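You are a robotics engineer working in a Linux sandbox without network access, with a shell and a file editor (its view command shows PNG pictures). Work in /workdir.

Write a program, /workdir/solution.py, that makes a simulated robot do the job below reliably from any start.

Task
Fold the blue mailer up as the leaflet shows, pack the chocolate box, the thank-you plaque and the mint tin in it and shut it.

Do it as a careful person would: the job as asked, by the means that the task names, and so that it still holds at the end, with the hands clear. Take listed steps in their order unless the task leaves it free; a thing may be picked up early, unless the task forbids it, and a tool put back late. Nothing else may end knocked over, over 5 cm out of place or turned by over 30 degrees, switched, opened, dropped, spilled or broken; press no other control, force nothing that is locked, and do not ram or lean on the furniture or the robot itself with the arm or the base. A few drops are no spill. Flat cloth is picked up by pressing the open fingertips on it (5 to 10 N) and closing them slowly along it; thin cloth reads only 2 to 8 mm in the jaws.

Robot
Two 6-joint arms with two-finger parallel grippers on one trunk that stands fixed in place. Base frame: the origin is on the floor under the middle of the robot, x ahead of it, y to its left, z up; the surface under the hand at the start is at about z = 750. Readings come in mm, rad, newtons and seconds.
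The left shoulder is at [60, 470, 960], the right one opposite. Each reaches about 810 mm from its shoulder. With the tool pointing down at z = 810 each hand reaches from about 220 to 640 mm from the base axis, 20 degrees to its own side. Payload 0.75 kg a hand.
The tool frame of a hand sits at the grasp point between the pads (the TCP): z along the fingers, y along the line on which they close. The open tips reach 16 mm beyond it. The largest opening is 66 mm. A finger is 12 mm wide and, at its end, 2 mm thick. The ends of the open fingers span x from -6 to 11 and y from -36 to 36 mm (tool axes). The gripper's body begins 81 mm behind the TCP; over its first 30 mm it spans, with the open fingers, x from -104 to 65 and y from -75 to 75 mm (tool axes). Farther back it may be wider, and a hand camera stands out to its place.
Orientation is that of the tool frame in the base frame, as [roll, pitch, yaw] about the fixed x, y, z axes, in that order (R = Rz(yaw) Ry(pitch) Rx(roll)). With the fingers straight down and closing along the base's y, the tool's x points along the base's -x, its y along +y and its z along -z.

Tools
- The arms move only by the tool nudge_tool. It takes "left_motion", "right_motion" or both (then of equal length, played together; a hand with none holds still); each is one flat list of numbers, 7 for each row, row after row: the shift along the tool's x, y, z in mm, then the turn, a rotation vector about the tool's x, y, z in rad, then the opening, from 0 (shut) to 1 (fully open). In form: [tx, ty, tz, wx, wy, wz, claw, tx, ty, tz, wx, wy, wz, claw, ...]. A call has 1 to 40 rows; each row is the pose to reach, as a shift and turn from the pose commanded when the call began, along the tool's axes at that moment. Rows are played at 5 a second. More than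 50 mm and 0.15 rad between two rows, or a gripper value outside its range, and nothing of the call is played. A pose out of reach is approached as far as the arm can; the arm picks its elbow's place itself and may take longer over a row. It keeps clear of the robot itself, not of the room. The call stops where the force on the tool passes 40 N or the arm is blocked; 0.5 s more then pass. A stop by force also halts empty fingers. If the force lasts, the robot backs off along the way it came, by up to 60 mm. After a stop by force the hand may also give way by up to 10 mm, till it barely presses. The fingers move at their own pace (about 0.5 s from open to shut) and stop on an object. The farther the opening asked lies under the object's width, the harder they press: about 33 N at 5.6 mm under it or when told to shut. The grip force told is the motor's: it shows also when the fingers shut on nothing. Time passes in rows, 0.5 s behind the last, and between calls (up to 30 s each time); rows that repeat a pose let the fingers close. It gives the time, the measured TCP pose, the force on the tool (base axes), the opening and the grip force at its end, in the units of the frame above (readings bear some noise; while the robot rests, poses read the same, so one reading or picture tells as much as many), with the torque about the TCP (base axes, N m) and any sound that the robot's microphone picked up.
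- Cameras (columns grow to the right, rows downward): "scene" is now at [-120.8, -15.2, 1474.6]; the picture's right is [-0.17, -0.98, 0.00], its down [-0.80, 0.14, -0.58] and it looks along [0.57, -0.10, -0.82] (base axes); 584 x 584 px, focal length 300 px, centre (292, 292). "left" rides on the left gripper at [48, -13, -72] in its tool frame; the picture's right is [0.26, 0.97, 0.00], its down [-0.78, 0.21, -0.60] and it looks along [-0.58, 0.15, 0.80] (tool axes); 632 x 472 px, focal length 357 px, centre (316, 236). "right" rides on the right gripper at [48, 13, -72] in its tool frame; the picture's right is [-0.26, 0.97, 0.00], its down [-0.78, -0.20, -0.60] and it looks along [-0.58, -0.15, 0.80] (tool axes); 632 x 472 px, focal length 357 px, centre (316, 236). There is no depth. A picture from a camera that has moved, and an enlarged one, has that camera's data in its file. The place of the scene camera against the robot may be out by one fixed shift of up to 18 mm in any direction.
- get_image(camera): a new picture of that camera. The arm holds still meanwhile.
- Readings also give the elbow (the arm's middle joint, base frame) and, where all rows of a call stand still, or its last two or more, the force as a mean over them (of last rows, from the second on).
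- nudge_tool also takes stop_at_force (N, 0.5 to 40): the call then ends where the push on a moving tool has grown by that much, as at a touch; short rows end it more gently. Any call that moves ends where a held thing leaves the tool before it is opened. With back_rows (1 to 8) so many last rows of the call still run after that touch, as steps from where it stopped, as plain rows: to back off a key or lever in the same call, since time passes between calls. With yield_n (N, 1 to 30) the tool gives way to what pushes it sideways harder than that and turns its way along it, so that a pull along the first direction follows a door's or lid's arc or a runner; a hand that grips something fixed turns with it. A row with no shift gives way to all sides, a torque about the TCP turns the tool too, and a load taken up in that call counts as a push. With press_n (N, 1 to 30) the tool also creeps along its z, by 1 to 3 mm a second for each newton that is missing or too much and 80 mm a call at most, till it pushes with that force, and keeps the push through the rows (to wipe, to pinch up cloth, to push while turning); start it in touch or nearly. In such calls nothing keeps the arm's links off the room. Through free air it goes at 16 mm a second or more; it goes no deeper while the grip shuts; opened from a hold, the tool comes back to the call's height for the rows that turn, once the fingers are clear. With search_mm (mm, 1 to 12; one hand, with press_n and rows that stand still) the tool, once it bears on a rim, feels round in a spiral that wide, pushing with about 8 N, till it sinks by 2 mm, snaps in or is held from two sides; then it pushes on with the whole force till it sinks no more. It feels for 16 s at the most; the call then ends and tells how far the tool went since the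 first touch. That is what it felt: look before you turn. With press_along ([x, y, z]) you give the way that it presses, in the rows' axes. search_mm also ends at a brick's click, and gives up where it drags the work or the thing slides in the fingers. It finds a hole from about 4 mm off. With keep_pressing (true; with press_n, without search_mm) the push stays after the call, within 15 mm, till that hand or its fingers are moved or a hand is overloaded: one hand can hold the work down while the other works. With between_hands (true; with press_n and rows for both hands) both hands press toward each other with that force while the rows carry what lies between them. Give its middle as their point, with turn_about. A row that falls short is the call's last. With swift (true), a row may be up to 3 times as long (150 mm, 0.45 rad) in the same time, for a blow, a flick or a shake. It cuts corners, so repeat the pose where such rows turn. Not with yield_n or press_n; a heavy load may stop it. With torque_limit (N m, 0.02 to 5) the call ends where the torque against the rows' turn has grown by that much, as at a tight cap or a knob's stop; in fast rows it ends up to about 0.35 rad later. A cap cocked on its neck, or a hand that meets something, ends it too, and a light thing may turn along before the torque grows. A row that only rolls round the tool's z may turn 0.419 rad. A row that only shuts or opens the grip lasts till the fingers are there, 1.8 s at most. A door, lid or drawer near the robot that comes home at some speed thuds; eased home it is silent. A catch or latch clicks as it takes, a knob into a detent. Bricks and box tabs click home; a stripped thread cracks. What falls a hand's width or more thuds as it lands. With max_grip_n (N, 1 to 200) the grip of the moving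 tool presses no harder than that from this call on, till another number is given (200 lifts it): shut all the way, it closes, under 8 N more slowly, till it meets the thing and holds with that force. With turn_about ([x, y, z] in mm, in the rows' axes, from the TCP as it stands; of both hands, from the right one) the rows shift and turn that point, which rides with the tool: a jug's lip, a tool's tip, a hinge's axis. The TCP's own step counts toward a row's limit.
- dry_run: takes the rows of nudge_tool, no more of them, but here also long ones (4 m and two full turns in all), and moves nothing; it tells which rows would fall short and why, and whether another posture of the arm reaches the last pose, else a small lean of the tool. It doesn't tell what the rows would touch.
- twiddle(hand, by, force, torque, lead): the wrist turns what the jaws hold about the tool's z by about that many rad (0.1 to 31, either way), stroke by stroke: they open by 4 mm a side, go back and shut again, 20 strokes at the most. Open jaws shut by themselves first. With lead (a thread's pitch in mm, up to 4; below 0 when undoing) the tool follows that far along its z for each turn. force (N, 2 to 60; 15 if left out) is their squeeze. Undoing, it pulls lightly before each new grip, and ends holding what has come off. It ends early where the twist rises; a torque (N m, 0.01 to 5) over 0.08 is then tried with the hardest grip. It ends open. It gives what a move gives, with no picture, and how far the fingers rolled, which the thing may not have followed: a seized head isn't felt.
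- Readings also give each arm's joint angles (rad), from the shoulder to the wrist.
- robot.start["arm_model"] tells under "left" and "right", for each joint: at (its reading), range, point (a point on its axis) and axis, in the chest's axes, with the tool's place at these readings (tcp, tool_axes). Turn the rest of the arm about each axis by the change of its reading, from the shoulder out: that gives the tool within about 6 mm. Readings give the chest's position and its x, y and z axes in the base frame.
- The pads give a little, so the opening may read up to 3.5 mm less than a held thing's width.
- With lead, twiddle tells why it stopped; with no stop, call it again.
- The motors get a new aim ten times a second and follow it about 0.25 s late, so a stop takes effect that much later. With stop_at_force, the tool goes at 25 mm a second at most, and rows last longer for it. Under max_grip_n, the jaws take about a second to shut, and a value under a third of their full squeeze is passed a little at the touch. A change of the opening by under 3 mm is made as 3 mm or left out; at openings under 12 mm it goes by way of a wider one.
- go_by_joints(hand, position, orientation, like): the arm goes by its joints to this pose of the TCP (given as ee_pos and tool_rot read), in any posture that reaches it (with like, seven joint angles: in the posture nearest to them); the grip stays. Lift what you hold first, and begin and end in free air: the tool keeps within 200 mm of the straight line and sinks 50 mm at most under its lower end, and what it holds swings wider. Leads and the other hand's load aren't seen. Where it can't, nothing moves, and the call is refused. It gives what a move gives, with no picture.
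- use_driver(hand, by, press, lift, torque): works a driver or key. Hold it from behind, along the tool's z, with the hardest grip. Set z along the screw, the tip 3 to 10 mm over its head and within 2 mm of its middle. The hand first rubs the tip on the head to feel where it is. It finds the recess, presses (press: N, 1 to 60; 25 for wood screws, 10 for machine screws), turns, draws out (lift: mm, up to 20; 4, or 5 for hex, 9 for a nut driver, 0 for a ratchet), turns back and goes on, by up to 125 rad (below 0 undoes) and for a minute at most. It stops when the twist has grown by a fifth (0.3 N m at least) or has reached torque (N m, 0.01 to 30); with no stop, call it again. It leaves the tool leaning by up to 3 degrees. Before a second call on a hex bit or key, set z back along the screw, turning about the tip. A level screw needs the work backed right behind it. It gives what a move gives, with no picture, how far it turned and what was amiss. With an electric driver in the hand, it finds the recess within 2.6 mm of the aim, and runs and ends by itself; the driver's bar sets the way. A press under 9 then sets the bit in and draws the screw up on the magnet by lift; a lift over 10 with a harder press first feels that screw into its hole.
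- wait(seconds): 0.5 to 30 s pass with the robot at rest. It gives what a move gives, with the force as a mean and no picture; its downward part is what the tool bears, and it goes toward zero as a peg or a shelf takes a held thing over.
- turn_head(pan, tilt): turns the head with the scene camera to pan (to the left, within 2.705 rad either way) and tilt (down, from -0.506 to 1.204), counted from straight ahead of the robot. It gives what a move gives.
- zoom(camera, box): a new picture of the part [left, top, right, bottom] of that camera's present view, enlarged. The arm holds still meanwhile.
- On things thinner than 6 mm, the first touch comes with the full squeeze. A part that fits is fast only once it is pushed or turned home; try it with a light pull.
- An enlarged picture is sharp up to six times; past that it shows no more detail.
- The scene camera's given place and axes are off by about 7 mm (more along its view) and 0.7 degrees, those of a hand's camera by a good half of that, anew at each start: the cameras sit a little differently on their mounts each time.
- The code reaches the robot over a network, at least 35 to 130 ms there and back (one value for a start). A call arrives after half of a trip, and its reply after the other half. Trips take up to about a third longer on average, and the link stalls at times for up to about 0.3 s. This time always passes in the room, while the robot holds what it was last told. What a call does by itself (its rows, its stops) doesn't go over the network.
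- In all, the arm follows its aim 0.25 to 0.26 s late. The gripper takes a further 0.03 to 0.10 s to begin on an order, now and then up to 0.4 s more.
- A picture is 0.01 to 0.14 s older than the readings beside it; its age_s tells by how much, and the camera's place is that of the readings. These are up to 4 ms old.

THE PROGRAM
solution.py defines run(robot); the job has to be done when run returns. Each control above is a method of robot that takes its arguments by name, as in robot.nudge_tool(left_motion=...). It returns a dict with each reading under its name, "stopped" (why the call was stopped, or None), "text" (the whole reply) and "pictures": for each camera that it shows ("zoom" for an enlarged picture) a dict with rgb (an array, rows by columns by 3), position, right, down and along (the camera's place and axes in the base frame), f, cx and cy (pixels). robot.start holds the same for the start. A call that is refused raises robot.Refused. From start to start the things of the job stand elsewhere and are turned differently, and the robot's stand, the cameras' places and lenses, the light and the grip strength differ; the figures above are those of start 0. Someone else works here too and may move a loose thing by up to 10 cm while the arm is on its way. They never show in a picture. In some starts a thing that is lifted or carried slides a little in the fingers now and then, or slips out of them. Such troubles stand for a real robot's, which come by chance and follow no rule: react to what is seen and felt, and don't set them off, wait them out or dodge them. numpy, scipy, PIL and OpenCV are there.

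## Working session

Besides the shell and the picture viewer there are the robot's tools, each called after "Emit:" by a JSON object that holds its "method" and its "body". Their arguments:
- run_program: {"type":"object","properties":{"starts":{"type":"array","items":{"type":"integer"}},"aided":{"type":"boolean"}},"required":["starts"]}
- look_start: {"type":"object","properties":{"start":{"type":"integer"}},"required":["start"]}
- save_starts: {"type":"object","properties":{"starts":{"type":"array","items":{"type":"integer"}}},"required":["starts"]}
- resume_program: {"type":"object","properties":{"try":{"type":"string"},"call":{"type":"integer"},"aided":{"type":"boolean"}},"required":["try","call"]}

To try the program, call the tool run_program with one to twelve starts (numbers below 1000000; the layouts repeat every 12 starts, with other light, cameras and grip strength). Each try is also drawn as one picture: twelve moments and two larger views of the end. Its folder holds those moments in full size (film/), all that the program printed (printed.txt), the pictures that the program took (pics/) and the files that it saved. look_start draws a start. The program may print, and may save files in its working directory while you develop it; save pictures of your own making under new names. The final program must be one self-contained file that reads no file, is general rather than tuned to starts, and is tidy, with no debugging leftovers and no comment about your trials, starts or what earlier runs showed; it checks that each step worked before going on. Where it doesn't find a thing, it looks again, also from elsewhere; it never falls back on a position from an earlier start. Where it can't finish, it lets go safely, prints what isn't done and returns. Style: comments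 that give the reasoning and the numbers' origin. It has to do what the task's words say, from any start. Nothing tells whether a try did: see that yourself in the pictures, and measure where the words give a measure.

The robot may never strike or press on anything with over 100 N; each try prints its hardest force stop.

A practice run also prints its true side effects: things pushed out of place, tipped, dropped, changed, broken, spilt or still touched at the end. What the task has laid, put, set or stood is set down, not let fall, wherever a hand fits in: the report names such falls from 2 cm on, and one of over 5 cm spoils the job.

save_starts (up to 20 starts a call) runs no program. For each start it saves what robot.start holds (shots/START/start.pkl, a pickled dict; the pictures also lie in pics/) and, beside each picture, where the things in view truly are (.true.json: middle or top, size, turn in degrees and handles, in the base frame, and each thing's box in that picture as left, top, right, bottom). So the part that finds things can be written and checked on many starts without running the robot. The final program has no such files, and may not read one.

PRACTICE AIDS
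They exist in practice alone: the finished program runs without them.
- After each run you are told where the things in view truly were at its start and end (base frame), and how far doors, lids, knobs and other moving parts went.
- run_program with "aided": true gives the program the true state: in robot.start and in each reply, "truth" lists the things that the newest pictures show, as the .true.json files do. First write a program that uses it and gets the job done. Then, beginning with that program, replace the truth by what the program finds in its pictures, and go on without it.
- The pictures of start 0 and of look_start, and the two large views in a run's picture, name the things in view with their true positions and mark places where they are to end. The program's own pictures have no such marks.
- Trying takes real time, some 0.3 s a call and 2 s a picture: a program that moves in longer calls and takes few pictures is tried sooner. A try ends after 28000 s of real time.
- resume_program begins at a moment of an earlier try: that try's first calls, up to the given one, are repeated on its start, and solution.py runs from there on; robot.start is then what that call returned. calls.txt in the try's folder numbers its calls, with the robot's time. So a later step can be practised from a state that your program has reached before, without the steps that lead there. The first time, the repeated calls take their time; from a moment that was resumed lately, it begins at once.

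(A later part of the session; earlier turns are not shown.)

```bash
cd /workdir && cat dev/src/p3.py && cat dev/src/p1.py
```

```text
# ---------------------------------------------------------------------------------- moving

# The joints are soft and have friction. Measured in free air and against the table, a joint rests
# lower than told by SAG, trails by LAG the way it last turned, and gives way by STIFFNESS (N m / rad).
SAG = np.radians([0, 0.7, 0.25, 0, 0.15, 0])
LAG = np.radians([0.1, 0.85, 0.47, 0.25, 0.2, 0.15])
STIFFNESS = np.array([50, 265, 227, 14, 45, 10.4])
UP = np.array([0, 0, 1.0])

# Where the working fingertip is to go, in the rig's frame, and the force it is to exert there.
# rot and opening stay as they are if left out; rows sets the pace, a fifth of a second each.
Goal = namedtuple('Goal', 'tip rot opening rows force', defaults=(None, None, None, (0, 0, 0)))


def between(first, last, share):
    return first @ rotmat(share * rotvec(first.T @ last))


def turn_between(first, last):
    return np.linalg.norm(rotvec(first.T @ last))


class Arm:
    """Moves one fingertip to true places, by commanding what the soft, miscalibrated arm needs."""

    def __init__(self, rig, hand):
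        self.rig, self.hand, self.side = rig, hand, SIDE[hand]
        self.opening = self.width()
        self.finger = 0         # the one that works: 1 or -1 along the tool's y, or 0 for their middle
        self.laden = False      # whether it carries one of the things
        self.way_back = []      # joint angles and openings since the hand last stood free
        self.sent = self.reading()     # the commanded pose
        self.restart()

    def restart(self):
        """Goes on from where the arm really is."""
        self.q = self.joints()
        self.trail, self.bias, self.force = np.zeros(6), np.zeros(6), np.zeros(3)

    def width(self):
        return self.rig.reply[f'{self.hand}_width']

    def load(self):
        return np.linalg.norm(self.rig.reply[f'{self.hand}_contact_force'])

    def reading(self):
        reply = self.rig.reply
        return (np.array(reply[f'{self.hand}_ee_pos']),
                Rotation.from_euler('xyz', reply[f'{self.hand}_tool_rot']).as_matrix())

    def joints(self):
        """The joint angles as read; the tool's pose gives them more finely than their own readings."""
        coarse = np.delete(self.rig.reply[f'{self.hand}_joint angles'], 2) * JOINT_SIGN[self.hand]
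        return inverse(self.hand, *self.reading(), coarse)

    def tip_in_tool(self, opening):
        return FINGERTIP + [0, self.finger * opening / 2, 0]

    def tip_at(self, q):
        offsets, shift, _ = self.rig.calibration.arm(self.hand)
        (tcp, rot), (axes, origin) = forward(self.hand, q + offsets), self.rig.frame
        return (tcp + shift + rot @ self.tip_in_tool(self.opening) - origin) @ axes, axes.T @ rot

    def aim(self):
        """Where the fingertip is meant to be, and the tool's axes."""
        return self.tip_at(self.q)

    def miss(self):
        """How far the fingertip is from there."""
        return self.tip_at(self.joints())[0] - self.aim()[0]

    def balls(self):
        offsets, shift, _ = self.rig.calibration.arm(self.hand)
        return [(middle + shift, radius) for middle, radius in arm_balls(self.hand, self.joints() + offsets, self.width())]

    def joints_for(self, tip, rot, opening, near=None, flip=False):
        offsets, shift, _ = self.rig.calibration.arm(self.hand)
        axes, origin = self.rig.frame
        tcp = origin + axes @ (tip - rot @ self.tip_in_tool(opening)) - shift
        q = inverse(self.hand, tcp, axes @ rot, None if near is None else near + offsets)
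        q = (wrap(flipped(q), 2 * np.pi) if flip else q) - offsets
        if np.any(q < JOINT_MIN + 0.02) or np.any(q > JOINT_MAX - 0.02):
            raise Trouble(f'the {self.hand} arm would pass a joint limit')
        return q

    def plan(self, goals):
        """Joint angles, opening and force for each row of a way along straight lines."""
        (tip, rot), opening, force, q, steps = self.aim(), self.opening, self.force, self.q, []
        for goal in goals:
            to_tip, to_force = np.array(goal.tip, float), np.array(goal.force, float)
            to_rot = rot if goal.rot is None else goal.rot
            to_opening = opening if goal.opening is None else goal.opening
            rows = goal.rows or int(max(np.linalg.norm(to_tip - tip) / 30, turn_between(rot, to_rot) / 0.11)) + 1
            for share in np.arange(1, rows + 1) / rows:
                width = opening + share * (to_opening - opening)
                q = self.joints_for(tip + share * (to_tip - tip), between(rot, to_rot, share), width, q)
                steps.append((q, width, force + share * (to_force - force)))
            tip, rot, opening, force = to_tip, to_rot, to_opening, to_force
        return steps

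    def command(self, q, opening, force):
        """The pose to send so that the joints come to q and the fingertip exerts the force."""
        self.trail = np.clip(self.trail + (q - self.q) / np.radians(0.15), -1, 1)
        self.q, self.opening, self.force = q, opening, force
        tcp, rot, axes, points = chain(self.hand, q)
        torque = np.cross(axes, tcp + rot @ self.tip_in_tool(opening) - points) @ (self.rig.frame[0] @ force) / 1000
        return (*forward(self.hand, q - SAG + LAG * self.trail + self.bias + torque / STIFFNESS), opening)

    def go(self, *goals, **options):
        self.rig.move({self: goals}, **options)

    def bear(self, *goals):
        """Goes through goals that press ever harder, while the reading, friction and all, stays well off the 40 N stop."""
        for goal in goals:
            self.go(goal)
            if self.load() > 25:
                self.rig.wait(3)     # a crease gives way meanwhile
                if self.load() > 25:
                    break

    def learn(self, gain=0.8):
        """Makes up for the error that is left in free air. The first joint's is half friction."""
        self.bias = self.bias + gain * np.array([0.5, 1, 1, 1, 1, 1]) * (self.q - self.joints())

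    def swing(self, tip, rot, opening, flip=False):
        """Goes to a new posture through free air, turning all joints evenly; flip bends the wrist upward."""
        goal = self.joints_for(np.array(tip, float), rot, opening, flip=flip)
        self.bias = np.zeros(6)
        if self.q[4] * goal[4] < 0:     # rows cannot lead the wrist through its straight posture
            straight = self.q + (goal - self.q) * self.q[4] / (self.q[4] - goal[4])
            bend = np.array([0, 0, 0, 0, 0.2 * np.sign(self.q[4]), 0])
            self._turn_joints(straight + bend, opening)
            self.hop(straight - bend)
        self._turn_joints(goal, opening)
        self.free()

    def _turn_joints(self, goal, opening):
        # A joint moves the fingers by up to 700 mm a radian; this keeps a row under about 40 mm.
        rows = int(np.linalg.norm((goal - self.q) * [17, 17, 14, 8, 8, 8])) + 1
        self.rig.play({self: [(q, opening, np.zeros(3)) for q in np.linspace(self.q, goal, rows + 1)[1:]]})

    def hop(self, q):
        """A short move by joints."""
        self.trail = np.clip(self.trail + (q - self.q) / np.radians(0.15), -1, 1)
        self.q = q
        self.reset_command(*forward(self.hand, q))

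    def reset_command(self, tcp, rot):
        """Rows count from the commanded pose, which no reading tells. After this it is known exactly."""
        self.sent, q = self.reading(), inverse(self.hand, tcp, rot, self.joints())
        self.rig.call('go_by_joints', hand=self.hand, position=tcp.tolist(),
                      orientation=Rotation.from_matrix(rot).as_euler('xyz').tolist(),
                      like=np.insert(q * JOINT_SIGN[self.hand], 2, 0).tolist())
        self.sent = tcp, rot

    def free(self):
        """Notes that the hand stands free here."""
        self.way_back = [(self.q, self.opening)]

    def back_off(self):
        """Returns along the way it came to where it last stood free, which puts back what it carries."""
        steps = [(q, opening, np.zeros(3)) for q, opening in self.way_back[::-1]]
        dropped, self.laden = self.laden and self.width() < 30, False
        if len(steps) > 1 and not dropped:     # what has dropped may lie on that way
            self.rig.play({self: steps}, max_grip_n=200)
        self.free()


class Rig:
    """The robot, with its newest readings and the frame in which goals are given."""

    def __init__(self, robot):
        self.robot, self.reply, self.heard = robot, robot.start, ''
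        self.calibration, self.frame = Calibration(), placed((0, 0, 0))
        self.arms = [Arm(self, hand) for hand in HANDS]

    def call(self, control, **arguments):
        try:
            reply = getattr(self.robot, control)(**arguments)
        except self.robot.Refused as refusal:
            raise Trouble(f'{control} was refused: {refusal}') from None
        if 'left_ee_pos' in reply:
            self.reply = reply
        self.heard += ''.join(line for line in reply['text'].splitlines() if line.startswith('heard'))
        return reply

    def wait(self, seconds):
        self.call('wait', seconds=seconds)

    def move(self, ways, **options):
        """Plays a list of goals for each arm in ways, together."""
        self.play({arm: arm.plan(goals) for arm, goals in ways.items()}, **options)

    def play(self, plans, **options):
        count = max(map(len, plans.values()))
        plans = {arm: plan + plan[-1:] * (count - len(plan)) for arm, plan in plans.items()}
        held = {arm: (*arm.sent, arm.opening) for arm in self.arms}
        poses = {arm: [held[arm]] + [arm.command(*step) for step in plans[arm]] for arm in plans}
        # A row may be 50 mm and 0.15 rad long at most; longer ones are split for both hands alike.
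        rows = []
        for k in range(count):
            pairs = {arm: poses[arm][k:k + 2] for arm in plans}
            parts = 1 + int(max(max(np.linalg.norm(b[0] - a[0]) / 48, turn_between(a[1], b[1]) / 0.145)
                                for a, b in pairs.values()))
            rows += [(k, {arm: (a[0] + share * (b[0] - a[0]), between(a[1], b[1], share), a[2] + share * (b[2] - a[2]))
                          for arm, (a, b) in pairs.items()}) for share in np.arange(1, parts + 1) / parts]
        done = shortfalls = 0
        try:
            while done < len(rows):
                before = {arm: arm.sent for arm in plans}
                reply = self._send([row for _, row in rows[done:done + 40]], options)
                stop, short = reply['stopped'], next((reply[key] for key in reply if 'out of reach' in key), None)
                last = re.search(r'row (\d+)', stop or short or '')
                played = int(last[1]) - 1 if last else min(40, len(rows) - done)
                done += played
                if stop:     # every stop makes the present pose the commanded one, for both hands
                    for arm in self.arms:
                        arm.sent = arm.reading()
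                    # Card that slides out between the fingers is reported as lost, but that is meant to happen.
                    if 'held thing left' not in stop or any(arm.laden for arm in plans):
                        raise Trouble(stop)
                    rows = [(k, {**held, **row}) for k, row in rows]
                elif short:     # the call has ended somewhere in this row, which is left out
                    for arm in plans:
                        arm.reset_command(*(rows[done - 1][1][arm][:2] if played else before[arm]))
                    done, shortfalls = done + 1, shortfalls + 1
                    if shortfalls > 2:
                        raise Trouble(short)
        except Trouble:
            count = max(0, rows[min(done, len(rows) - 1)][0] - 2)
            for arm in self.arms:
                arm.restart()
            raise
        finally:
            for arm, plan in plans.items():
                arm.way_back += [step[:2] for step in plan[:count]]
        if any(arm.laden and arm.width() < 30 for arm in plans):
            raise Trouble('the thing has slipped from the fingers')

    def _send(self, rows, options):
        motions = {f'{arm.hand}_motion': [float(number) for tcp, rot, opening in (row[arm] for row in rows)
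                                          for number in (*(tcp - arm.sent[0]) @ arm.sent[1], *rotvec(arm.sent[1].T @ rot),
                                                         np.clip(opening / JAWS, 0, 1))] for arm in rows[0]}
        reply = self.call('nudge_tool', **motions, **options)
        for arm, (tcp, rot, _) in rows[-1].items():
            arm.sent = tcp, rot
        return reply
"""Folds a roll-end mailer from its flat blank, packs three things in it and shuts it.

The arms' readings are degrees off and the folds need millimetres, so the program first calibrates
both arms and all cameras on the blank's known outline. After that the scene camera measures the
mailer's place and fold angles before and after every step, and a step that has not taken is redone.

Lengths are in mm, forces in N; angles are in degrees, except joint angles (rad).
"""
import re
from collections import defaultdict, namedtuple
from contextlib import suppress
from functools import partial

import cv2
import numpy as np
from scipy import ndimage
from scipy.spatial.transform import Rotation


class Trouble(Exception):
    """A step cannot go on as planned."""


# ---------------------------------------------------------------------------------- geometry

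def rx(deg):
    c, s = np.cos(np.radians(deg)), np.sin(np.radians(deg))
    return np.array([[1, 0, 0], [0, c, -s], [0, s, c]])


def ry(deg):
    c, s = np.cos(np.radians(deg)), np.sin(np.radians(deg))
    return np.array([[c, 0, s], [0, 1, 0], [-s, 0, c]])


def rz(deg):
    c, s = np.cos(np.radians(deg)), np.sin(np.radians(deg))
    return np.array([[c, -s, 0], [s, c, 0], [0, 0, 1]])


def rotvec(matrix):
    return Rotation.from_matrix(matrix).as_rotvec()


def rotmat(vector):
    return cv2.Rodrigues(np.array(vector, float))[0]


def unit(v):
    return np.asarray(v, float) / np.linalg.norm(v, axis=-1, keepdims=True)


def wrap(deg, period=360):
    return (deg + period / 2) % period - period / 2


def grid(*axes):
    """All combinations of the axes' values, one to a row."""
    return np.stack(np.meshgrid(*axes, indexing='ij'), -1).reshape(-1, len(axes))


TABLE = 750.0
DECK_X, DECK_Z = 168.0, 833.0     # front top edge of the robot's own deck, which overhangs the table


def placed(pose):
    """Rotation and origin of a frame that lies on the table at pose = (x, y, yaw)."""
    return rz(pose[2]), np.array([pose[0], pose[1], TABLE])


# ---------------------------------------------------------------------------------- the arms

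HANDS = ('left', 'right')
SIDE = {'left': 1, 'right': -1}
OTHER = {'left': 'right', 'right': 'left'}

# Links and joint ranges from robot.start["arm_model"]. Both arms are built alike; the left one
# only counts three of its joints the other way round.
UPPER_ARM, FOREARM, WRIST_TO_TCP = np.array([59.55, 0, 300.0]), 300.0, 199.7
JOINT_MIN = np.array([-3.054, -1.815, 0.035, -3.054, -1.832, -3.054])
JOINT_MAX = np.array([3.054, 1.221, 3.106, 3.054, 2.199, 3.054])
JOINT_SIGN = {'left': np.array([-1, 1, 1, -1, 1, -1]), 'right': np.ones(6)}
FLANGE = np.array([[0, 0, 1.0], [0, 1, 0], [-1, 0, 0]])
DOWN = np.diag([-1.0, 1, -1])
JAWS = 66.0
# The fingers in the tool frame, measured in the hand cameras' pictures: the end of the shut pair, and
# three edges near the end of an open one. A finger's outer flank slopes by 22 degrees.
FINGERTIP = np.array([2.8, 0, 15.4])
FINGER_EDGES = (((-0.1, 32.4, 15.4), (5.7, 32.4, 15.4)),
                ((-2.7, 32.6, 13.5), (-6.0, 33.4, 3.3)),
                ((8.1, 35.0, 13.5), (10.2, 39.2, 3.3)))


def shoulder(hand):
    return np.array([60.0, 470.0 * SIDE[hand], 960.0])


def chain(hand, q):
    """TCP, tool axes, joint axes and a point on each joint axis."""
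    a = np.degrees(q)
    top, turn = shoulder(hand), rz(a[0])
    upper = turn @ ry(a[1])
    elbow = top + upper @ UPPER_ARM
    fore = upper @ ry(a[2] - 90)
    wrist = elbow + fore[:, 0] * FOREARM
    rolled = fore @ rx(a[3])
    end = rolled @ ry(a[4]) @ rx(a[5])
    axes = np.array([[0, 0, 1.0], turn[:, 1], turn[:, 1], fore[:, 0], rolled[:, 1], end[:, 0]])
    return wrist + end[:, 0] * WRIST_TO_TCP, end @ FLANGE, axes, np.array([top, top, elbow, wrist, wrist, wrist])


def forward(hand, q):
    return chain(hand, q)[:2]


def flipped(q):
    """The other wrist posture that gives the same tool pose."""
    return q + [0, 0, 0, np.pi, -2 * q[4], np.pi]


def inverse(hand, tcp, rot, near=None):
    """Elbow-up joint angles: the wrist posture nearest to near, else the one bent downward."""
    wrist = tcp - rot[:, 2] * WRIST_TO_TCP - shoulder(hand)
    span, upper = np.linalg.norm(wrist), np.linalg.norm(UPPER_ARM)
    if not 30 < span < upper + FOREARM - 0.01:
        raise Trouble(f'the {hand} arm cannot reach that far')
    crank = np.arctan2(UPPER_ARM[0], UPPER_ARM[2])
    q1 = np.arctan2(wrist[1], wrist[0])
    q2 = (np.arctan2(np.hypot(*wrist[:2]), wrist[2]) - crank
          - np.arccos((upper**2 + span**2 - FOREARM**2) / (2 * upper * span)))
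    q3 = np.pi + crank - np.arccos((upper**2 + FOREARM**2 - span**2) / (2 * upper * FOREARM))
    m = (rz(np.degrees(q1)) @ ry(np.degrees(q2 + q3) - 90)).T @ rot @ FLANGE.T
    q = np.array([q1, q2, q3, np.arctan2(m[1, 0], -m[2, 0]), np.arccos(np.clip(m[0, 0], -1, 1)),
                  np.arctan2(m[0, 1], m[0, 2])])
    if near is None:
        return q
    return min((near + wrap(k - near, 2 * np.pi) for k in (q, flipped(q))), key=lambda k: np.abs(k - near).sum())


def arm_balls(hand, q, opening):
    """Balls (middle, radius) that together hold the arm, to tell what it hides."""
    tcp, rot, _, (top, _, elbow, wrist, _, _) = chain(hand, q)
    balls = [((0, s * (opening / 2 + y), z), r) for s in (1, -1) for y, z, r in ((0, 8, 11), (6, -12, 19), (12, -42, 28))]
    balls += [((0, y, -82), 34) for y in (-55, 0, 55)] + [((0, 0, z), 52) for z in (-130, -170, -210)]
    balls += [((50, 0, -82), 28), ((-40, 0, -118), 30), ((-85, 0, -114), 40)]
    links = np.r_[np.linspace(wrist, elbow, 7), np.linspace(elbow, top, 7)]
    return [(tcp + rot @ middle, r) for middle, r in balls] + [(middle, 52) for middle in links]


def tool(azimuth, tilt, roll=0):
    """Fingers that lean by tilt from straight down, toward azimuth.

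    At roll 0 the jaws close level and the hand camera is underneath; at 180 it is on top.
    """
    return rz(azimuth) @ ry(-tilt) @ DOWN @ rz(roll)


# ---------------------------------------------------------------------------------- the mailer
# Its frame: origin on the table under the middle of the base, u toward the lid, v to the left.
# All sizes are measured on the flat blank; the creases lie in the card's middle plane.

CARD = 2.8
MID = CARD / 2
HALF_DEPTH, HALF_WIDTH = 56.5, 98.1     # from the middle of the base to its creases
FRONT_EDGE, LID_CREASE, TUCK_CREASE = -130.5, 131.4, 241.4
WING_CREASE, WING_EDGE = 87.2, 152.0
INNER_EDGE = 251.5                      # free edge of an inner wall, between its tabs


class Panel:
    """A flat convex piece of the blank that turns up about hinge (two points, in the turn's sense)."""

    def __init__(self, parent, hinge, outline, cut):
        self.parent, self.outline = parent, np.array(outline, float)
        self.hinge = np.array([*hinge[0], 0.0])
        self.axis = unit(np.array([*hinge[1], 0.0]) - self.hinge)
        ends = np.roll(self.outline, -1, axis=0)
        self.normals = unit((ends - self.outline)[:, ::-1] * [1, -1])
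        self.normals *= np.sign(((self.outline - self.outline.mean(0)) * self.normals).sum(1))[:, None]
        self.reach = (self.outline * self.normals).sum(1)
        # Points every 4 mm along the rim; cut has a "c" for each side that is a cut, not a crease.
        rim = [(*(a + unit(b - a) * along), 0, *normal, 0, kind == 'c')
               for a, b, normal, kind in zip(self.outline, ends, self.normals, cut)
               for length in [np.linalg.norm(b - a)] if length > 6
               for along in np.linspace(2.5, length - 2.5, int(length / 4))]
        rim = np.array([p for p in rim if not is_notch_or_tab(*p[:2])], float)
        self.rim, self.outward, self.cut = rim[:, :3], rim[:, 3:6], rim[:, 6] > 0

    def outside(self, points):
        """How far points of the panel's plane lie outside it; below zero inside."""
        return (points[:, :2] @ self.normals.T - self.reach).max(1)


def is_notch_or_tab(u, v):
    return (u < FRONT_EDGE + 1 and abs(v) < 14) or (abs(v) > INNER_EDGE - 1 and 16 < abs(u) < 43)


def make_panels():
    def strip(near, far, half):
        return [(near, half), (far, half), (far, -half), (near, -half)]

    def across(u):
        return (u, 0), (u, -np.sign(u))

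    tuck = [(TUCK_CREASE, 82), (284, 82), (295, 79), (304, 70.5), (307, 59)]
    panels = {
        'base': Panel(None, across(1), strip(-HALF_DEPTH, HALF_DEPTH, HALF_WIDTH), '----'),
        'front wall': Panel('base', across(-HALF_DEPTH), strip(-HALF_DEPTH, FRONT_EDGE, 94.9), '-c--'),
        'back wall': Panel('base', across(HALF_DEPTH), strip(HALF_DEPTH, LID_CREASE, 94.9), '----'),
        'lid': Panel('back wall', across(LID_CREASE), strip(LID_CREASE, TUCK_CREASE, WING_CREASE), '----'),
        'tuck flap': Panel('lid', across(TUCK_CREASE), tuck + [(u, -v) for u, v in tuck[::-1]], 'c' * 9 + '-')}
    ear = [(59.3, 94.9), (59.3, 143), (63, 146.5), (113.5, 146.5), (127, 121), (128.5, 94.9)]
    wing = [(132, WING_CREASE), (134, 100), (137.5, 111), (146, 124), (160, 138), (178.5, WING_EDGE),
            (209.5, WING_EDGE), (231.5, WING_CREASE)]

    def band(near, far, half_near, half_far):
        return [(half_near, near), (half_far, far), (-half_far, far), (-half_near, near)]

    for hand, s in SIDE.items():
        for name, parent, outline, cut in (
                ('back ear', 'back wall', ear, 'ccccc-'),
                ('front ear', 'front wall', [(-u, v) for u, v in ear], 'ccccc-'),
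                ('wing', 'lid', wing, 'ccccccc-'),
                ('outer wall', 'base', band(HALF_WIDTH, 173.3, 57.5, 57.5), 'c-c-'),
                ('wall top', hand + ' outer wall', band(173.3, 180.1, 53.5, 53.5), 'c-c-'),
                ('inner wall', hand + ' wall top', band(180.1, INNER_EDGE, 53.5, 50.7), 'ccc-')):
            crease = s * outline[0][1]
            panels[f'{hand} {name}'] = Panel(parent, ((0, crease), (s, crease)), np.array(outline) * [1, s], cut)
    return panels


PANELS = make_panels()


def panel_frames(pose, angles):
    """Rotation and origin that carry each panel from the flat blank to where it is folded."""
    rot, origin = placed(pose)
    frames = {None: (rot, origin + [0, 0, MID])}
    for name, panel in PANELS.items():
        rot, origin = frames[panel.parent]
        turn = rotmat(np.radians(angles.get(name, 0)) * panel.axis)
        frames[name] = rot @ turn, origin + rot @ (panel.hinge - turn @ panel.hinge)
    del frames[None]
    return frames


# The things to pack, in the order of the stack: length, width and height.
THINGS = {'chocolate box': (110, 50, 17), 'thank-you plaque': (90, 52, 16), 'mint tin': (70, 45, 16)}
# Their colours against the table's grey, as log(red / green) and log(green / blue).
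TINTS = {'chocolate box': (1.2, 0.0), 'thank-you plaque': (0.39, 0.48), 'mint tin': (-0.62, 0.35)}
```

```bash
cd /workdir && sed -n 300,545p dev/src/p4.py
```

```text
    def look_again(self):
        """Makes sure that the mailer was not moved while the hands were on their way."""
        pose = self.lookout.pose
        self.lookout.survey()
        if max(apart(pose, self.lookout.pose)) > 6:
            raise Trouble('the mailer was moved meanwhile')

    def let_go(self):
        """Takes the holding hand out of the mailer."""
        arm, self.holder = self.holder, None
        if arm:
            tip = arm.aim()[0]
            arm.go(Goal(tip + 4 * UP, rows=2), Goal(tip + 10 * UP), Goal(tip + 16 * UP, opening=20, rows=2),
                   Goal([tip[0] - 8, tip[1], 60]), Goal([-25, tip[1], 100]), Goal([-30, 200 * arm.side, 130]))
            arm.free()

    @staticmethod
    def press_down(arm, spot, force, rot=None, opening=0):
        arm.go(Goal([*spot, 19], rot, opening))
        arm.learn(0.5)
        arm.bear(Goal([*spot, CARD], rows=3, force=-0.6 * force * UP),
                 *[Goal([*spot, CARD], rows=1, force=-share * force * UP) for share in (0.75, 0.88, 1)])

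    # -- getting ready

    def calibrate(self):
        for arm in self.rig.arms:
            arm.hop(arm.q)
            self.park(arm)
        calibration, lookout = self.rig.calibration, self.lookout
        scene = lookout.survey()
        calibration.blank_at(lookout.pose)
        calibration.add('scene', scene)
        calibration.solve()
        lookout.survey()
        for arm in self.rig.arms:
            if arm.hand in calibration.mounts:
                continue
            pose, s, shots, self.rig.frame = lookout.pose, arm.side, [], placed(WORLD)
            for x, y, z, azimuth, tilt, roll in VIEWPOINTS:
                rot = tool(-s * azimuth, tilt, -s * roll)
                arm.swing([x, s * y, z] + rot @ FINGERTIP, rot, JAWS)
                shots.append((lookout.picture(arm.hand), arm.joints()))
            self.park(arm)
            lookout.survey()
            if max(apart(pose, lookout.pose)) > 1.5:
                raise Trouble('the blank was moved meanwhile')
            for view, q in shots:
                calibration.add(arm.hand, view, q)
        if min(calibration.solve().values()) < 0.45:
            self.rig.calibration = Calibration()
            raise Trouble('the pictures do not agree with each other')
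        lookout.pose, self.calibrated = calibration.poses[-1], True

    def bring_home(self, home=HOME):
        """Brings the mailer to where the arms reach it, and leaves it measured."""
        self.let_go()
        for _ in range(TRIES):
            self.lookout.survey()
            pose, angles = self.lookout.pose, self.lookout.angles
            distance, turn = apart(pose, home)
            # The flat blank takes the longest reaches; later there is more slack, most for a turn to the left.
            if angles['back wall'] < 20:
                near = distance < 7 and turn < 3
            elif home == HOME:
                near = distance < 14 and pose[0] > HOME[0] - 8 and -4 < pose[2] < 9
            elif len(self.packed) < len(THINGS):
                near = distance < 14 and turn < 8
            else:
                near = distance < 26 and -5 < pose[2] < 15
            if near:
                return
            goal = (*home[:2], pose[2] - np.clip(pose[2], -40, 40))
            way = np.linspace(pose, goal, int(distance / 8 + turn / 3) + 3)
            if angles['front wall'] > 70:
                self.tow(way)
            else:
                self.drag(way, (85, 120) if pose[0] < 330 and angles['back wall'] < 10 else (0, 130))
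        raise Trouble('the mailer does not follow the fingers')

    def drag(self, way, spot):
        """Slides the blank along a way of poses under two fingertips, which grip card better than the table does."""
        def at(arm, pose, z, force=0, rows=None):
            rot, origin = placed(pose)
            tip = origin + rot @ [spot[0], spot[1] * arm.side, z - TABLE]
            return Goal(tip, tool(-50 * arm.side, 12), 0, rows, -force * UP)

        arms, self.rig.frame = self.rig.arms, placed(WORLD)
        for arm in arms:
            arm.finger = 0
            arm.swing(*at(arm, way[0], 90)[:3])
            arm.go(at(arm, way[0], 17))
            arm.learn()
        self.rig.move({arm: [at(arm, way[0], 3, 4, 3)] for arm in arms})
        landed = {arm: arm.miss() for arm in arms}
        self.rig.move({arm: [at(arm, pose, 3, 4, 1) for pose in way] for arm in arms})
        # The soft arms lag; their readings tell by how much.
        ends = {arm: at(arm, way[-1], 3).tip + (landed[arm] - arm.miss()) * [1, 1, 0] for arm in arms}
        self.rig.move({arm: [Goal(end, rows=4, force=-4 * UP), Goal(end, rows=2), Goal(end + 37 * UP, rows=2),
                             Goal([380, 200 * arm.side, 130])] for arm, end in ends.items()})

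    def tow(self, way):
        """Slides the box along a way of poses by its front wall. The hand leans away from a lowered lid."""
        arm = self.left if way[0][1] > HOME[1] + 30 else self.right
        grip = ry(self.lookout.angles['front wall']) @ [-58, 25 * arm.side, 0] + [-HALF_DEPTH, 0, MID]
        rot = tool(-90 * arm.side, 0 if self.lid_opening() > 102 else 50)
        self.aside(arm, rot, 36)
        arm.go(Goal([grip[0], 150 * arm.side, 115]), Goal(grip + 40 * UP))
        arm.learn()
        arm.go(Goal(grip, rows=3), Goal(grip, opening=0, rows=4), max_grip_n=FULL_GRIP)
        self.rig.frame = placed(way[-1])
        arm.go(Goal(grip, rot, rows=len(way)), Goal(grip, rows=3))
        arm.learn(1)
        arm.go(Goal(grip, rows=3), Goal(grip, opening=36, rows=3), Goal(grip + 45 * UP),
               Goal([grip[0], 150 * arm.side, 115]), Goal([-20, 200 * arm.side, 130]))

    # -- folding

    def pry(self, arm, hinge, outward, length, rot, top, stiffness):
        """Lifts a panel that lies flat: a fingertip pushes on its cut edge and takes it up by friction."""
        beside = np.r_[hinge, 0] + (length + 8) * np.array(outward)
        arm.go(Goal(beside + 40 * UP, rot(0), JAWS), Goal(beside + 14 * UP, rows=2))
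        arm.learn()
        arm.go(Goal(beside, rows=3, force=-2 * UP), arc(hinge, outward, 0, length, 6, -2, 0.4, rows=4))
        arm.go(*[arc(hinge, outward, angle, length, 5.5, 1 + stiffness * crease_force(angle, length), 0.4,
                     rot=rot(angle), rows=1) for angle in (3, 6, 9, 12, 16, *range(20, top + 1, 5))])

    def lift_wing(self):
        """The right wing is the handle by which a finger gets under the lid."""
        left, right, hinge, outward = self.left, self.right, (188, -WING_CREASE), (0, -1, 0)
        length = WING_EDGE - WING_CREASE
        self.bring_home()
        left.finger, right.finger = 0, -1
        left.swing([175, 60, 50], tool(-40, 36), 0)
        right.swing([188, -160, 50], ry(-4) @ tool(90, 24, 90), JAWS)
        self.press_down(left, (175, 60), 10)
        self.pry(right, hinge, outward, length, lambda angle: None, 40, 0.1)
        self.rig.wait(3)
        right.go(arc(hinge, outward, 37, length + 16, rows=2), Goal([150, -220, 50]))
        left.go(Goal([175, 60, 50]), Goal([-10, 110, 60]))

    def fold_back_wall(self):
        """Lifts lid and back wall together on one finger, pinches the lid, and with it folds the wall far over."""
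        left, right, crease, height = self.left, self.right, np.array([HALF_DEPTH, 0, MID]), LID_CREASE - HALF_DEPTH

        def fork(angle, radius, v, tilt, rows=2, above=0):
            rot = ry(-min(angle, 16 + 0.6 * angle)) @ tool(90, tilt, 90)
            return Goal(crease + ry(-angle) @ [radius, v, above], rot, JAWS, rows,
                        ry(-angle) @ UP * crease_force(angle, radius))

        def on_lid(wall, lid, opening, force, rows=2, under=0):
            tip = crease + ry(-wall) @ [height, -74, 0] + ry(-lid) @ [22, 0, -under]
            return Goal(tip, rx(-25) @ ry(-lid) @ tool(90, 90, 90), opening, rows, force)

        self.bring_home()
        wall, lid = self.lookout.angles['back wall'], self.lookout.angles['lid']
        left.finger, right.finger = 0, -1
        left.swing([-43, 35, 45], tool(-12, 39, 90), 0)
        if wall < 20:
            right.swing([150, -200, 50], ry(-4) @ tool(90, 24, 90), JAWS)
            right.go(Goal([150, -175, 35]), fork(0, 92, -150, 55, None, 20), fork(0, 92, -148, 55, 2, 9))
            right.learn(0.7)
            self.press_down(left, (-43, 35), 18)
            right.go(fork(0, 92, -146, 55, 2, 1.5), fork(0, 92, -95, 55, 6, 1.5),
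                     *[fork(*place) for place in ((8, 92, -93, 58), (16, 92, -91, 65), (25, 92, -88, 72), (35, 92, -84, 80),
                                                  (45, 93, -80, 82), (55, 93, -80, 82), (65, 93, -80, 82))],
                     *[on_lid(angle, angle, JAWS, ry(-angle) @ UP * 2.5, under=MID) for angle in (80, 92, 105)])
            right.go(on_lid(105, 105, 0, ry(-105) @ UP * 2.5, 5, MID), max_grip_n=FULL_GRIP)
            right.finger = 0
        else:     # it stands half way, and the lid can be pinched where it is
            right.finger, pinch = 0, on_lid(wall, max(wall + lid, 42), 40, (0, 0, 0), None)
            right.swing(pinch.tip - 130 * pinch.rot[:, 2], pinch.rot, 40)
            self.press_down(left, (-43, 35), 18)
            right.go(pinch, pinch._replace(opening=0, rows=5), on_lid(105, 90, 0, (0, 0, 0), None), max_grip_n=FULL_GRIP)
        # The lid is bent back on the way, so that it will lean well clear of the hands that work in the box.
        right.go(on_lid(120, 100, 0, (-2, 0, -3)), on_lid(135, 92, 0, (-1, 0, -5)))
        right.bear(*[on_lid(wall, lid, 0, -down * UP) for wall, lid, down in
                     ((146, 84, 9), (150, 80, 10), (153, 77, 11), (156, 76, 11.5), (159, 76, 11.5), (161, 76, 11.5))])
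        self.rig.wait(10)     # the crease sets while it is held
        right.go(*[on_lid(wall, lid, 0, (-ahead, 0, -down)) for wall, lid, ahead, down in
                   ((148, 76, 0, 5), (135, 73, 0, 2), (120, 66, 0.5, 1), (105, 56, 0.5, 0), (90, 42, 0, 0))])
        tip, rot = right.aim()
        right.go(Goal(tip, opening=40, rows=3), Goal(tip - 110 * rot[:, 2]), Goal([100, -230, 130], opening=JAWS))
        left.go(Goal([-43, 35, 50]), Goal([-50, 120, 70]))

    def fold_front_wall(self):
        left, right, hinge, outward = self.left, self.right, (-HALF_DEPTH, 60), (-1, 0, 0)

        def rot(angle):     # leans away from the holding hand as the wall comes over
            return rx(np.interp(angle, [50, 100], [8, 28])) @ tool(0, 12, -90)

        def behind(angle, share=1.0, rows=1):
            return arc(hinge, outward, angle, 60, 0, share * crease_force(angle, 60), rot=rot(angle), rows=rows,
                       opening=np.interp(angle, [90, 130], [JAWS, 23]))

        self.bring_home()
        left.finger, right.finger = 0, 1
        left.swing([-10, 110, 45], tool(-75, 38, -90), 0)
        right.swing([-120, -130, 90], rot(0), JAWS)
        left.go(Goal([34, 84, 30]))
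        self.press_down(left, (33, 84), 19)
        if self.lookout.angles['front wall'] < 15:
            self.pry(right, hinge, outward, -FRONT_EDGE - HALF_DEPTH, rot, 50, 1)
        right.go(arc(hinge, outward, 48, 90, rows=None), arc(hinge, outward, 10, 84, rows=3), behind(10, 0, 2),
                 *[behind(angle, rows=2 if angle < 50 else 1) for angle in (*range(20, 131, 10), 136, 143, 149, 155)])
        self.rig.wait(10)
        right.go(*[behind(angle, max(0, angle - 88) / 70) for angle in range(140, 59, -10)],
                 Goal([-95, 60, 110], opening=JAWS), Goal([-95, -150, 110]), Goal([-20, -200, 130]))
        left.go(Goal([34, 84, 8], rows=3), Goal([34, 84, 33]), Goal([0, 110, 110]), Goal([-20, 200, 130]))

    def fold_ear(self, arm, end):
        """One finger wraps the ear round onto its wall while the other goes behind the wall; then they pinch."""
        s, rot = arm.side, tool(-90 * arm.side, 67)

        def at(inside, v, opening=0, rows=None, force=(0, 0), z=27):
            return Goal([end * (HALF_DEPTH - inside), s * v, z], rot, opening, rows, [-end * force[0], -s * force[1], 0])

        self.hold_down(self.other(arm), -s * 10)
        if turn_between(arm.aim()[1], rot) > 0.3:
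            self.aside(arm, rot, 0, flip=True)
        arm.finger = -end * s
        arm.go(Goal([arm.aim()[0][0], s * 180, 52], rot, 0), at(-55, 180, z=42), at(-55, 165))
        arm.learn()
        arm.go(at(-54, 122), *[at(inside, v, opening, 2, force) for inside, v, opening, force in (
            (-36, 123, 0, (0.5, 0)), (-18, 129, 0, (1, -0.3)), (0, 131, 0, (1, 0)), (16, 126, 20, (1, 0.5)),
            (24, 112, 46, (0.5, 1.5)), (26, 95, 56, (0, 2)), (24, 80, 56, (0, 2)), (18, 70, 40, (0, 2)), (12, 68, 26, (0, 1)))])
        arm.go(at(4, 68, 4.6, 3), max_grip_n=FULL_GRIP)
        self.rig.wait(0.5)
        arm.go(at(30, 70, 53, 3), at(46, 80, JAWS, 2), at(48, 180, JAWS))

    def other(self, arm):
        return self.right if arm is self.left else self.left

    @staticmethod
    def over_side(arm, v, z, tilt, opening=0, force=(0, 0), rows=None):
        """A goal across the middle of a side wall. With opening None the lower finger stays on the wall's outside."""
        s = arm.side
        if opening is None:
            opening = (100 - v) / np.cos(np.radians(tilt))
        # The turn and the lean keep the gripper's body off the lid and the other hand.
        rot = (rz(s * np.interp(tilt, [20, 60], [0, 12])) @ ry(-np.interp(tilt, [0, 55], [12, 0]))
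               @ tool(-90 * s, tilt, -90 * s))
        return Goal([0, s * v, z], rot, opening, rows, [0, -s * force[0], -force[1]])

    def raise_side(self, arm):
```

```bash
cd /workdir && cat dev/tail.py && cat dev/build.py && cat dev/L.py && ls runs | tail -20
```

```text
# ======================= development only
import pickle, time, traceback
np.set_printoptions(suppress=True, linewidth=220)
DEV = dict(n=0, log=[], lines=[], truth=[], true={}, gauge=None, job=None)
NM = lambda n: n[12:].replace('lid wing', 'wing')
SH = lambda n: ''.join(w[0] for w in n.split()) if n != 'lid' else 'lid'
def say(*a):
    line = f"{DEV['n']} " + ' '.join(str(x) for x in a); DEV['lines'].append(line)
    if OPT.get('loud'): print(line)
_call = Rig.call
def call(self, control, **a):
    r = _call(self, control, **a); DEV['n'] += 1
    if r.get('truth') and control in ('zoom', 'get_image'):
        DEV['truth'] = r['truth']; DEV['true'].update({NM(t['name']): t['now'] for t in r['truth'] if 'now' in t})
    extra = [l for l in r['text'].split('\n') if l.startswith('heard')] + [f'{k} {r[k]}' for k in r if 'reach' in k]
    if extra or r.get('stopped'): say('   ', *extra, (r.get('stopped') or '')[:70])
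    DEV['log'].append(dict(n=DEV['n'], kind=control, r={k: v for k, v in r.items() if k not in ('text', 'pictures')}, frame=self.frame,
                           pics={k: dict(p, rgb=cv2.imencode('.png', p['rgb'])[1]) for k, p in r.get('pictures', {}).items() if control in ('zoom', 'get_image') and not DEV.get('peeking')},
                           arms={a.hand: (a.q, a.opening, a.finger, a.force) for a in getattr(self, 'arms', [])},
                           servo={a.hand: (a.trail, a.bias, getattr(a, 'told', None)) for a in getattr(self, 'arms', [])}))
    return r
Rig.call = call
_command = Arm.command
def command(self, *a):
    self.told = _command(self, *a); return self.told
Arm.command = command
def true_pose():
    M = {'left outer wall': (0, 98.1), 'right outer wall': (0, -98.1), 'front wall': (-56.5, 0), 'back wall': (56.5, 0)}; A = []; B = []; yaws = []
    for t in DEV['truth']:
        k = t['name'][12:]
        if k in M: A.append(M[k]); B.append(t['pivot'][:2])
        if t['name'] == 'blue mailer': A.append((0, 0)); B.append(t['centre'][:2]); yaws.append(t['yaw'] + 90.)
    if not A or not yaws: return None
    A = np.array(A, float); B = np.array(B, float); a = A - A.mean(0); b = B - B.mean(0)
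    if len(A) > 2: yaws.append(np.degrees(np.arctan2((a[:, 0] * b[:, 1] - a[:, 1] * b[:, 0]).sum(), (a * b).sum())))
    yaw = yaws[-1] + wrap(yaws[0] - yaws[-1], 180) / 2
    return np.r_[B.mean(0) - rz(yaw)[:2, :2] @ A.mean(0), yaw]
def gauged(p):
    if DEV['gauge'] is None: return p
    est, tru = DEV['gauge']; return np.r_[est[:2] + rz(est[2] - tru[2])[:2, :2] @ (p[:2] - tru[:2]), p[2] + est[2] - tru[2]]
_survey = Lookout.survey
def survey(self, *outs):
    before = (self.pose.copy(), dict(self.angles)); n0 = DEV['n']; t0 = time.process_time(); view = None
    try: view = _survey(self, *outs)
    except Trouble:
        say('SURVEY FAILED')
        if not OPT.get('truth'): raise
    finally:
        tp = true_pose()
        DEV['log'].append(dict(n=DEV['n'], n0=n0, kind='survey', before=before, outs=outs, pose=self.pose.copy(), angles=dict(self.angles), tp=None if tp is None else gauged(tp),
                               ta=dict(DEV['true']), values=self.rig.calibration.values, balls=[b for a in self.rig.arms for b in a.balls()]))
    fresh = {NM(t['name']): t['now'] for t in DEV['truth'] if 'now' in t}; DEV['log'][-1]['fresh'] = fresh
    names = [n for n in PANELS if any(n in o for o in outs) or abs(self.angles[n] - fresh.get(n, self.angles[n])) > 7 and n in ('lid', 'back wall', 'front wall', 'tuck flap') or n == 'lid' and outs and self.angles['back wall'] > 45]
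    if any('wall top' in k for o in outs for k in o): names += [n for n in ('front wall', 'back wall') if n not in names]
    say('  at', self.pose.round(1), '' if tp is None else f'err {(self.pose - gauged(tp)).round(1)}', *[f"{SH(n)}={self.angles[n]:.0f}" + (f"/{fresh[n]:.0f}" if n in fresh else '') for n in names],
        f"{DEV['n'] - n0} looks" if DEV['n'] - n0 > 1 else '')
    if OPT.get('truth') and tp is not None and DEV['gauge'] is not None:
        if max(apart(self.pose, gauged(tp))) > 4: self.pose = gauged(tp)
        self.angles = {**self.angles, **fresh}; self.rig.frame = placed(self.pose)
    return view
Lookout.survey = survey
_find = Lookout.find
def find(self, name, *a, **k):
    p = _find(self, name, *a, **k)
    for t in DEV['truth']:
        if t['name'] == name:
            e = p[:3] - gauged(np.array([*t['centre'][:2], t['yaw']], float)); e[2] = wrap(e[2], 180)
            if np.abs(e).max() > 3: say('  find', name, p.round(), 'err', e.round(1))
    return p
Lookout.find = find
_solve = Calibration.solve
def solve(self):
    r = _solve(self); tp = true_pose()
    if tp is not None: DEV['gauge'] = self.poses[-1].copy(), tp
    say('  cal', {k: round(float(v), 2) for k, v in r.items()}, self.values[:6].round(1), self.values[15:21].round(1), '' if tp is None else (self.poses[-1] - tp).round(1)); return r
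Calibration.solve = solve
def snapshot(job):
    return pickle.dumps(dict(n=DEV['n'], true=DEV['true'], gauge=DEV['gauge'], frame=job.rig.frame, values=job.rig.calibration.values, mounts=job.rig.calibration.mounts,
        arms=[{k: v for k, v in a.__dict__.items() if k != 'rig'} for a in job.rig.arms], look={k: v for k, v in job.lookout.__dict__.items() if k not in ('rig', 'whole', 'pan')},
        holder=job.holder and job.holder.hand, heard=job.rig.heard, clicked=[a.hand for a in job.clicked], job={k: v for k, v in job.__dict__.items() if k not in ('rig', 'left', 'right', 'lookout', 'holder', 'clicked')}))
def restore(job, blob):
    s = pickle.loads(blob); DEV.update(n=s['n'], true=s['true'], gauge=s['gauge']); job.rig.frame = s['frame']; job.rig.calibration.values = s['values']; job.rig.calibration.mounts = s['mounts']
    for a, d in zip(job.rig.arms, s['arms']): a.__dict__.update(d)
    if 'places' not in s['job']: s['job']['places'] = {n: np.array([400, 500., 0]) for n in THINGS}
    job.lookout.__dict__.update(s['look']); job.__dict__.update(s['job']); job.holder = s['holder'] and getattr(job, s['holder']); job.rig.heard = s.get('heard', 'click'); job.clicked = [getattr(job, h) for h in s.get('clicked', [h for h in HANDS if job.lookout.angles[h + ' outer wall'] > 80])]
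class Enough(Exception): pass
_attempt = Job.attempt
def attempt(self, name, action):
    if getattr(action, 'func', None) not in (self.lookout.survey, self.inspect_lid, self.check_packed) and action != self.inspect_lid and (action != self.find_things or 'find' in name) and name != 'clear the hands':
        DEV['log'].append(dict(n=DEV['n'], kind='state', step=name, state=snapshot(self)))
        if OPT.get('until') and OPT['until'] in name: raise Enough
        say(name.upper(), f"t={self.rig.reply['time_s']:.0f}")
    def logged():
        try: action()
        except Trouble as t: say('  TROUBLE', str(t)[:90], [(f.name, f.lineno) for f in traceback.extract_tb(t.__traceback__)][1:3]); raise
    _attempt(self, name, logged)
Job.attempt = attempt
_ml = Lookout.measure_lid
def measure_lid(self, arm):
    before = dict(self.angles); _ml(self, arm)
    DEV['log'].append(dict(n=DEV['n'], kind='side', before=before, pose=self.pose.copy(), angles=dict(self.angles), ta=dict(DEV['true']), hand=arm.hand, q=arm.joints(), values=self.rig.calibration.values, mounts=self.rig.calibration.mounts, balls=[b for a in self.rig.arms if a is not arm for b in a.balls()]))
    say('  side view', *[f"{SH(n)}={self.angles[n]:.0f}/{DEV['true'].get(n, 0):.0f}" for n in ('lid', 'tuck flap')], *[f'{SH(n)}={v:.0f}' for n, v in DEV['true'].items() if abs(v - 90) > 4 and n not in ('lid', 'tuck flap')])
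Lookout.measure_lid = measure_lid
def peek(tag='', cam='scene'):
    """truth of the moment, for practice"""
    job = DEV['job']; old = dict(DEV['true']); DEV['peeking'] = 1; job.rig.call('get_image', camera=cam); DEV['peeking'] = 0; tp = true_pose()
    say('   ', tag, '' if tp is None else gauged(tp).round(1), *[f'{SH(n)}={v:.0f}' for n, v in DEV['true'].items() if abs(v - old.get(n, 0)) > 1.5],
        *[f"{a.hand[0]}{(a.aim()[0] + a.miss()).round(1)} miss{a.miss().round(1)} w{a.width()}" for a in job.rig.arms if abs(a.aim()[0][1]) < 280 and a.aim()[0][2] < 220])
if OPT.get('peek'):
    _play = Rig.play
    def play(self, plans, **o):
        _play(self, plans, **o)
        if min(a.aim()[0][2] for a in plans) < 200: peek()
    Rig.play = play
_run = run
_init = Job.__init__
def init(self, robot):
    _init(self, robot); DEV['job'] = self
    if STATE: restore(self, STATE)
Job.__init__ = init
def run(robot):
    try: undone = Job(robot).run(); say('NOT DONE: ' + undone[0] if undone else 'DONE'); print(DEV['lines'][-1])
    except Enough: pass
    except Exception as e:
        print('ERROR', repr(e)[:200], [(f.name, f.lineno) for f in traceback.extract_tb(e.__traceback__)][-5:])
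    finally:
        pickle.dump(DEV['log'], open('log.pkl', 'wb')); open('dev.txt', 'w').write('\n'.join(DEV['lines']) + '\n')
"""python3 dev/build.py final | [key=value ...] [from=run[/start]:call]  (opts: loud truth peek until extra)"""
import sys,glob,pickle
src=''.join(open(f).read() for f in sorted(glob.glob('/workdir/dev/src/p*.py')))
if sys.argv[1:]!=['final']:
    opt=dict((a.split('=')+[1])[:2] for a in sys.argv[1:]); state=None
    if 'from' in opt:
        r,n=opt['from'].split(':'); r,_,k=r.partition('/'); d=glob.glob(f'/workdir/runs/{int(r):03d}_start{k or "*"}')[0]
        S=[e for e in pickle.load(open(d+'/log.pkl','rb')) if e['kind']=='state' and (e['n']==int(n) if n.isdigit() else n in e['step'])]
        state=S[0]['state']; print(d,S[0]['n'],S[0]['step'])
    src+=f'\nOPT={opt!r}\nSTATE={state!r}\n'+open('/workdir/dev/tail.py').read()+(open(opt['extra']).read() if 'extra' in opt else '')
open('/workdir/solution.py','w').write(src); compile(src,'s','exec')
import pickle,json,time,glob,sys,os
for f in sorted(glob.glob('/workdir/dev/src/p*.py')): exec(compile(open(f).read(),f,'exec'))
np.set_printoptions(suppress=True,linewidth=200)
def qread(r,h):
    return inverse(h,np.array(r[h+'_ee_pos']),Rotation.from_euler('xyz',r[h+'_tool_rot']).as_matrix(),np.delete(r[h+'_joint angles'],2)*JOINT_SIGN[h])
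def draw(view,pose,angles,out=None,reach=2,**k):
    im=np.clip(255*(view.rgb/255)**0.7,0,255).astype(np.uint8).copy(); F=panel_frames(pose,angles)
    for n,(R,t) in F.items():
        q=view.project(np.c_[PANELS[n].outline,np.zeros(len(PANELS[n].outline))]@R.T+t); cv2.polylines(im,[np.round(np.clip(q-0.5,-3000,3000)*8).astype(np.int32)],True,(255,255,255),1,cv2.LINE_AA,3) if k.get('wire') else None
    e=Edges(view,F,reach*view.pixels_per_mm(placed(pose)[1]))
    for p in e.seen: cv2.circle(im,tuple(np.round(p-0.5).astype(int)),1,(0,255,0),-1)
    if out: cv2.imwrite(out,im[...,::-1])
    return im
def log(r,start=None):
    r,_,k=str(r).partition('/')
    return pickle.load(open(glob.glob(f'/workdir/runs/{int(r):03d}_start{k or "*"}')[0]+'/log.pkl','rb'))
def tips(r,a,b):
    """wanted and read fingertip for calls a..b"""
    L=log(r); C=Calibration(); C.values=[e for e in L if e['kind']=='survey'][-1]['values']; last={}
    for e in L:
        if 'arms' in e and a<=e['n']<=b and e['kind'] in('nudge_tool','wait'):
            for h,(q,w,fing,F) in e['arms'].items():
                if h in last and np.allclose(last[h],q) and e['kind']!='wait': continue
                last[h]=q; off,sh,_=C.arm(h); A,o=e['frame']
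                def T(q): P,R=forward(h,q+off); return (P+sh+R@(FINGERTIP+[0,fing*w/2,0])-o)@A,A.T@R
                (p,R),(p2,R2)=T(q),T(qread(e['r'],h))
                if p[2]<200: print(e['n'],h[0],p.round(),'miss',(p2-p).round(1),np.degrees(rotvec(R2@R.T)).round(1),'F',F.round(),'w',round(w),e['r'][h+'_width'])
def pic(e):
    p=dict(list(e['pics'].values())[0]); p['rgb']=cv2.imdecode(p['rgb'],1); return p
def sview(L,s,n=None):
    C=Calibration(); C.values=s['values']
    e=[e for e in L if e.get('pics') and e['n']==(n or s['n']) and e['kind']=='zoom'][0]
    v=View(pic(e)); v.eye,v.axes=C.camera('scene',v); v.cover(s['balls']); return v
def show(r,*ns,wire=1):
    L=log(r); ims=[]
    for n in ns:
        s=[s for s in L if s['kind']=='survey' and s['n']>=n][0]; v=sview(L,s,n)
        ims.append(draw(v,s['pose'],s['angles'],None,wire=wire)[...,::-1])
    cv2.imwrite('/tmp/m.png',np.hstack(ims))
def side(L,s):
    C=Calibration(); C.values=s['values']; C.mounts=s['mounts']
    v=View(pic([e for e in L if e.get('pics') and e['n']==s['n']][0])); v.eye,v.axes=C.camera(s['hand'],v,s['q']); v.cover(s['balls']); return v
065_start3
066_start3
067_start3
068_start3
069_start3
070_start0
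070_start1
070_start4
070_start5
071_start1
072_start0
073_start1
073_start4
073_start6
073_start7
074_start7
075_start1
075_start4
075_start6
075_start8
```

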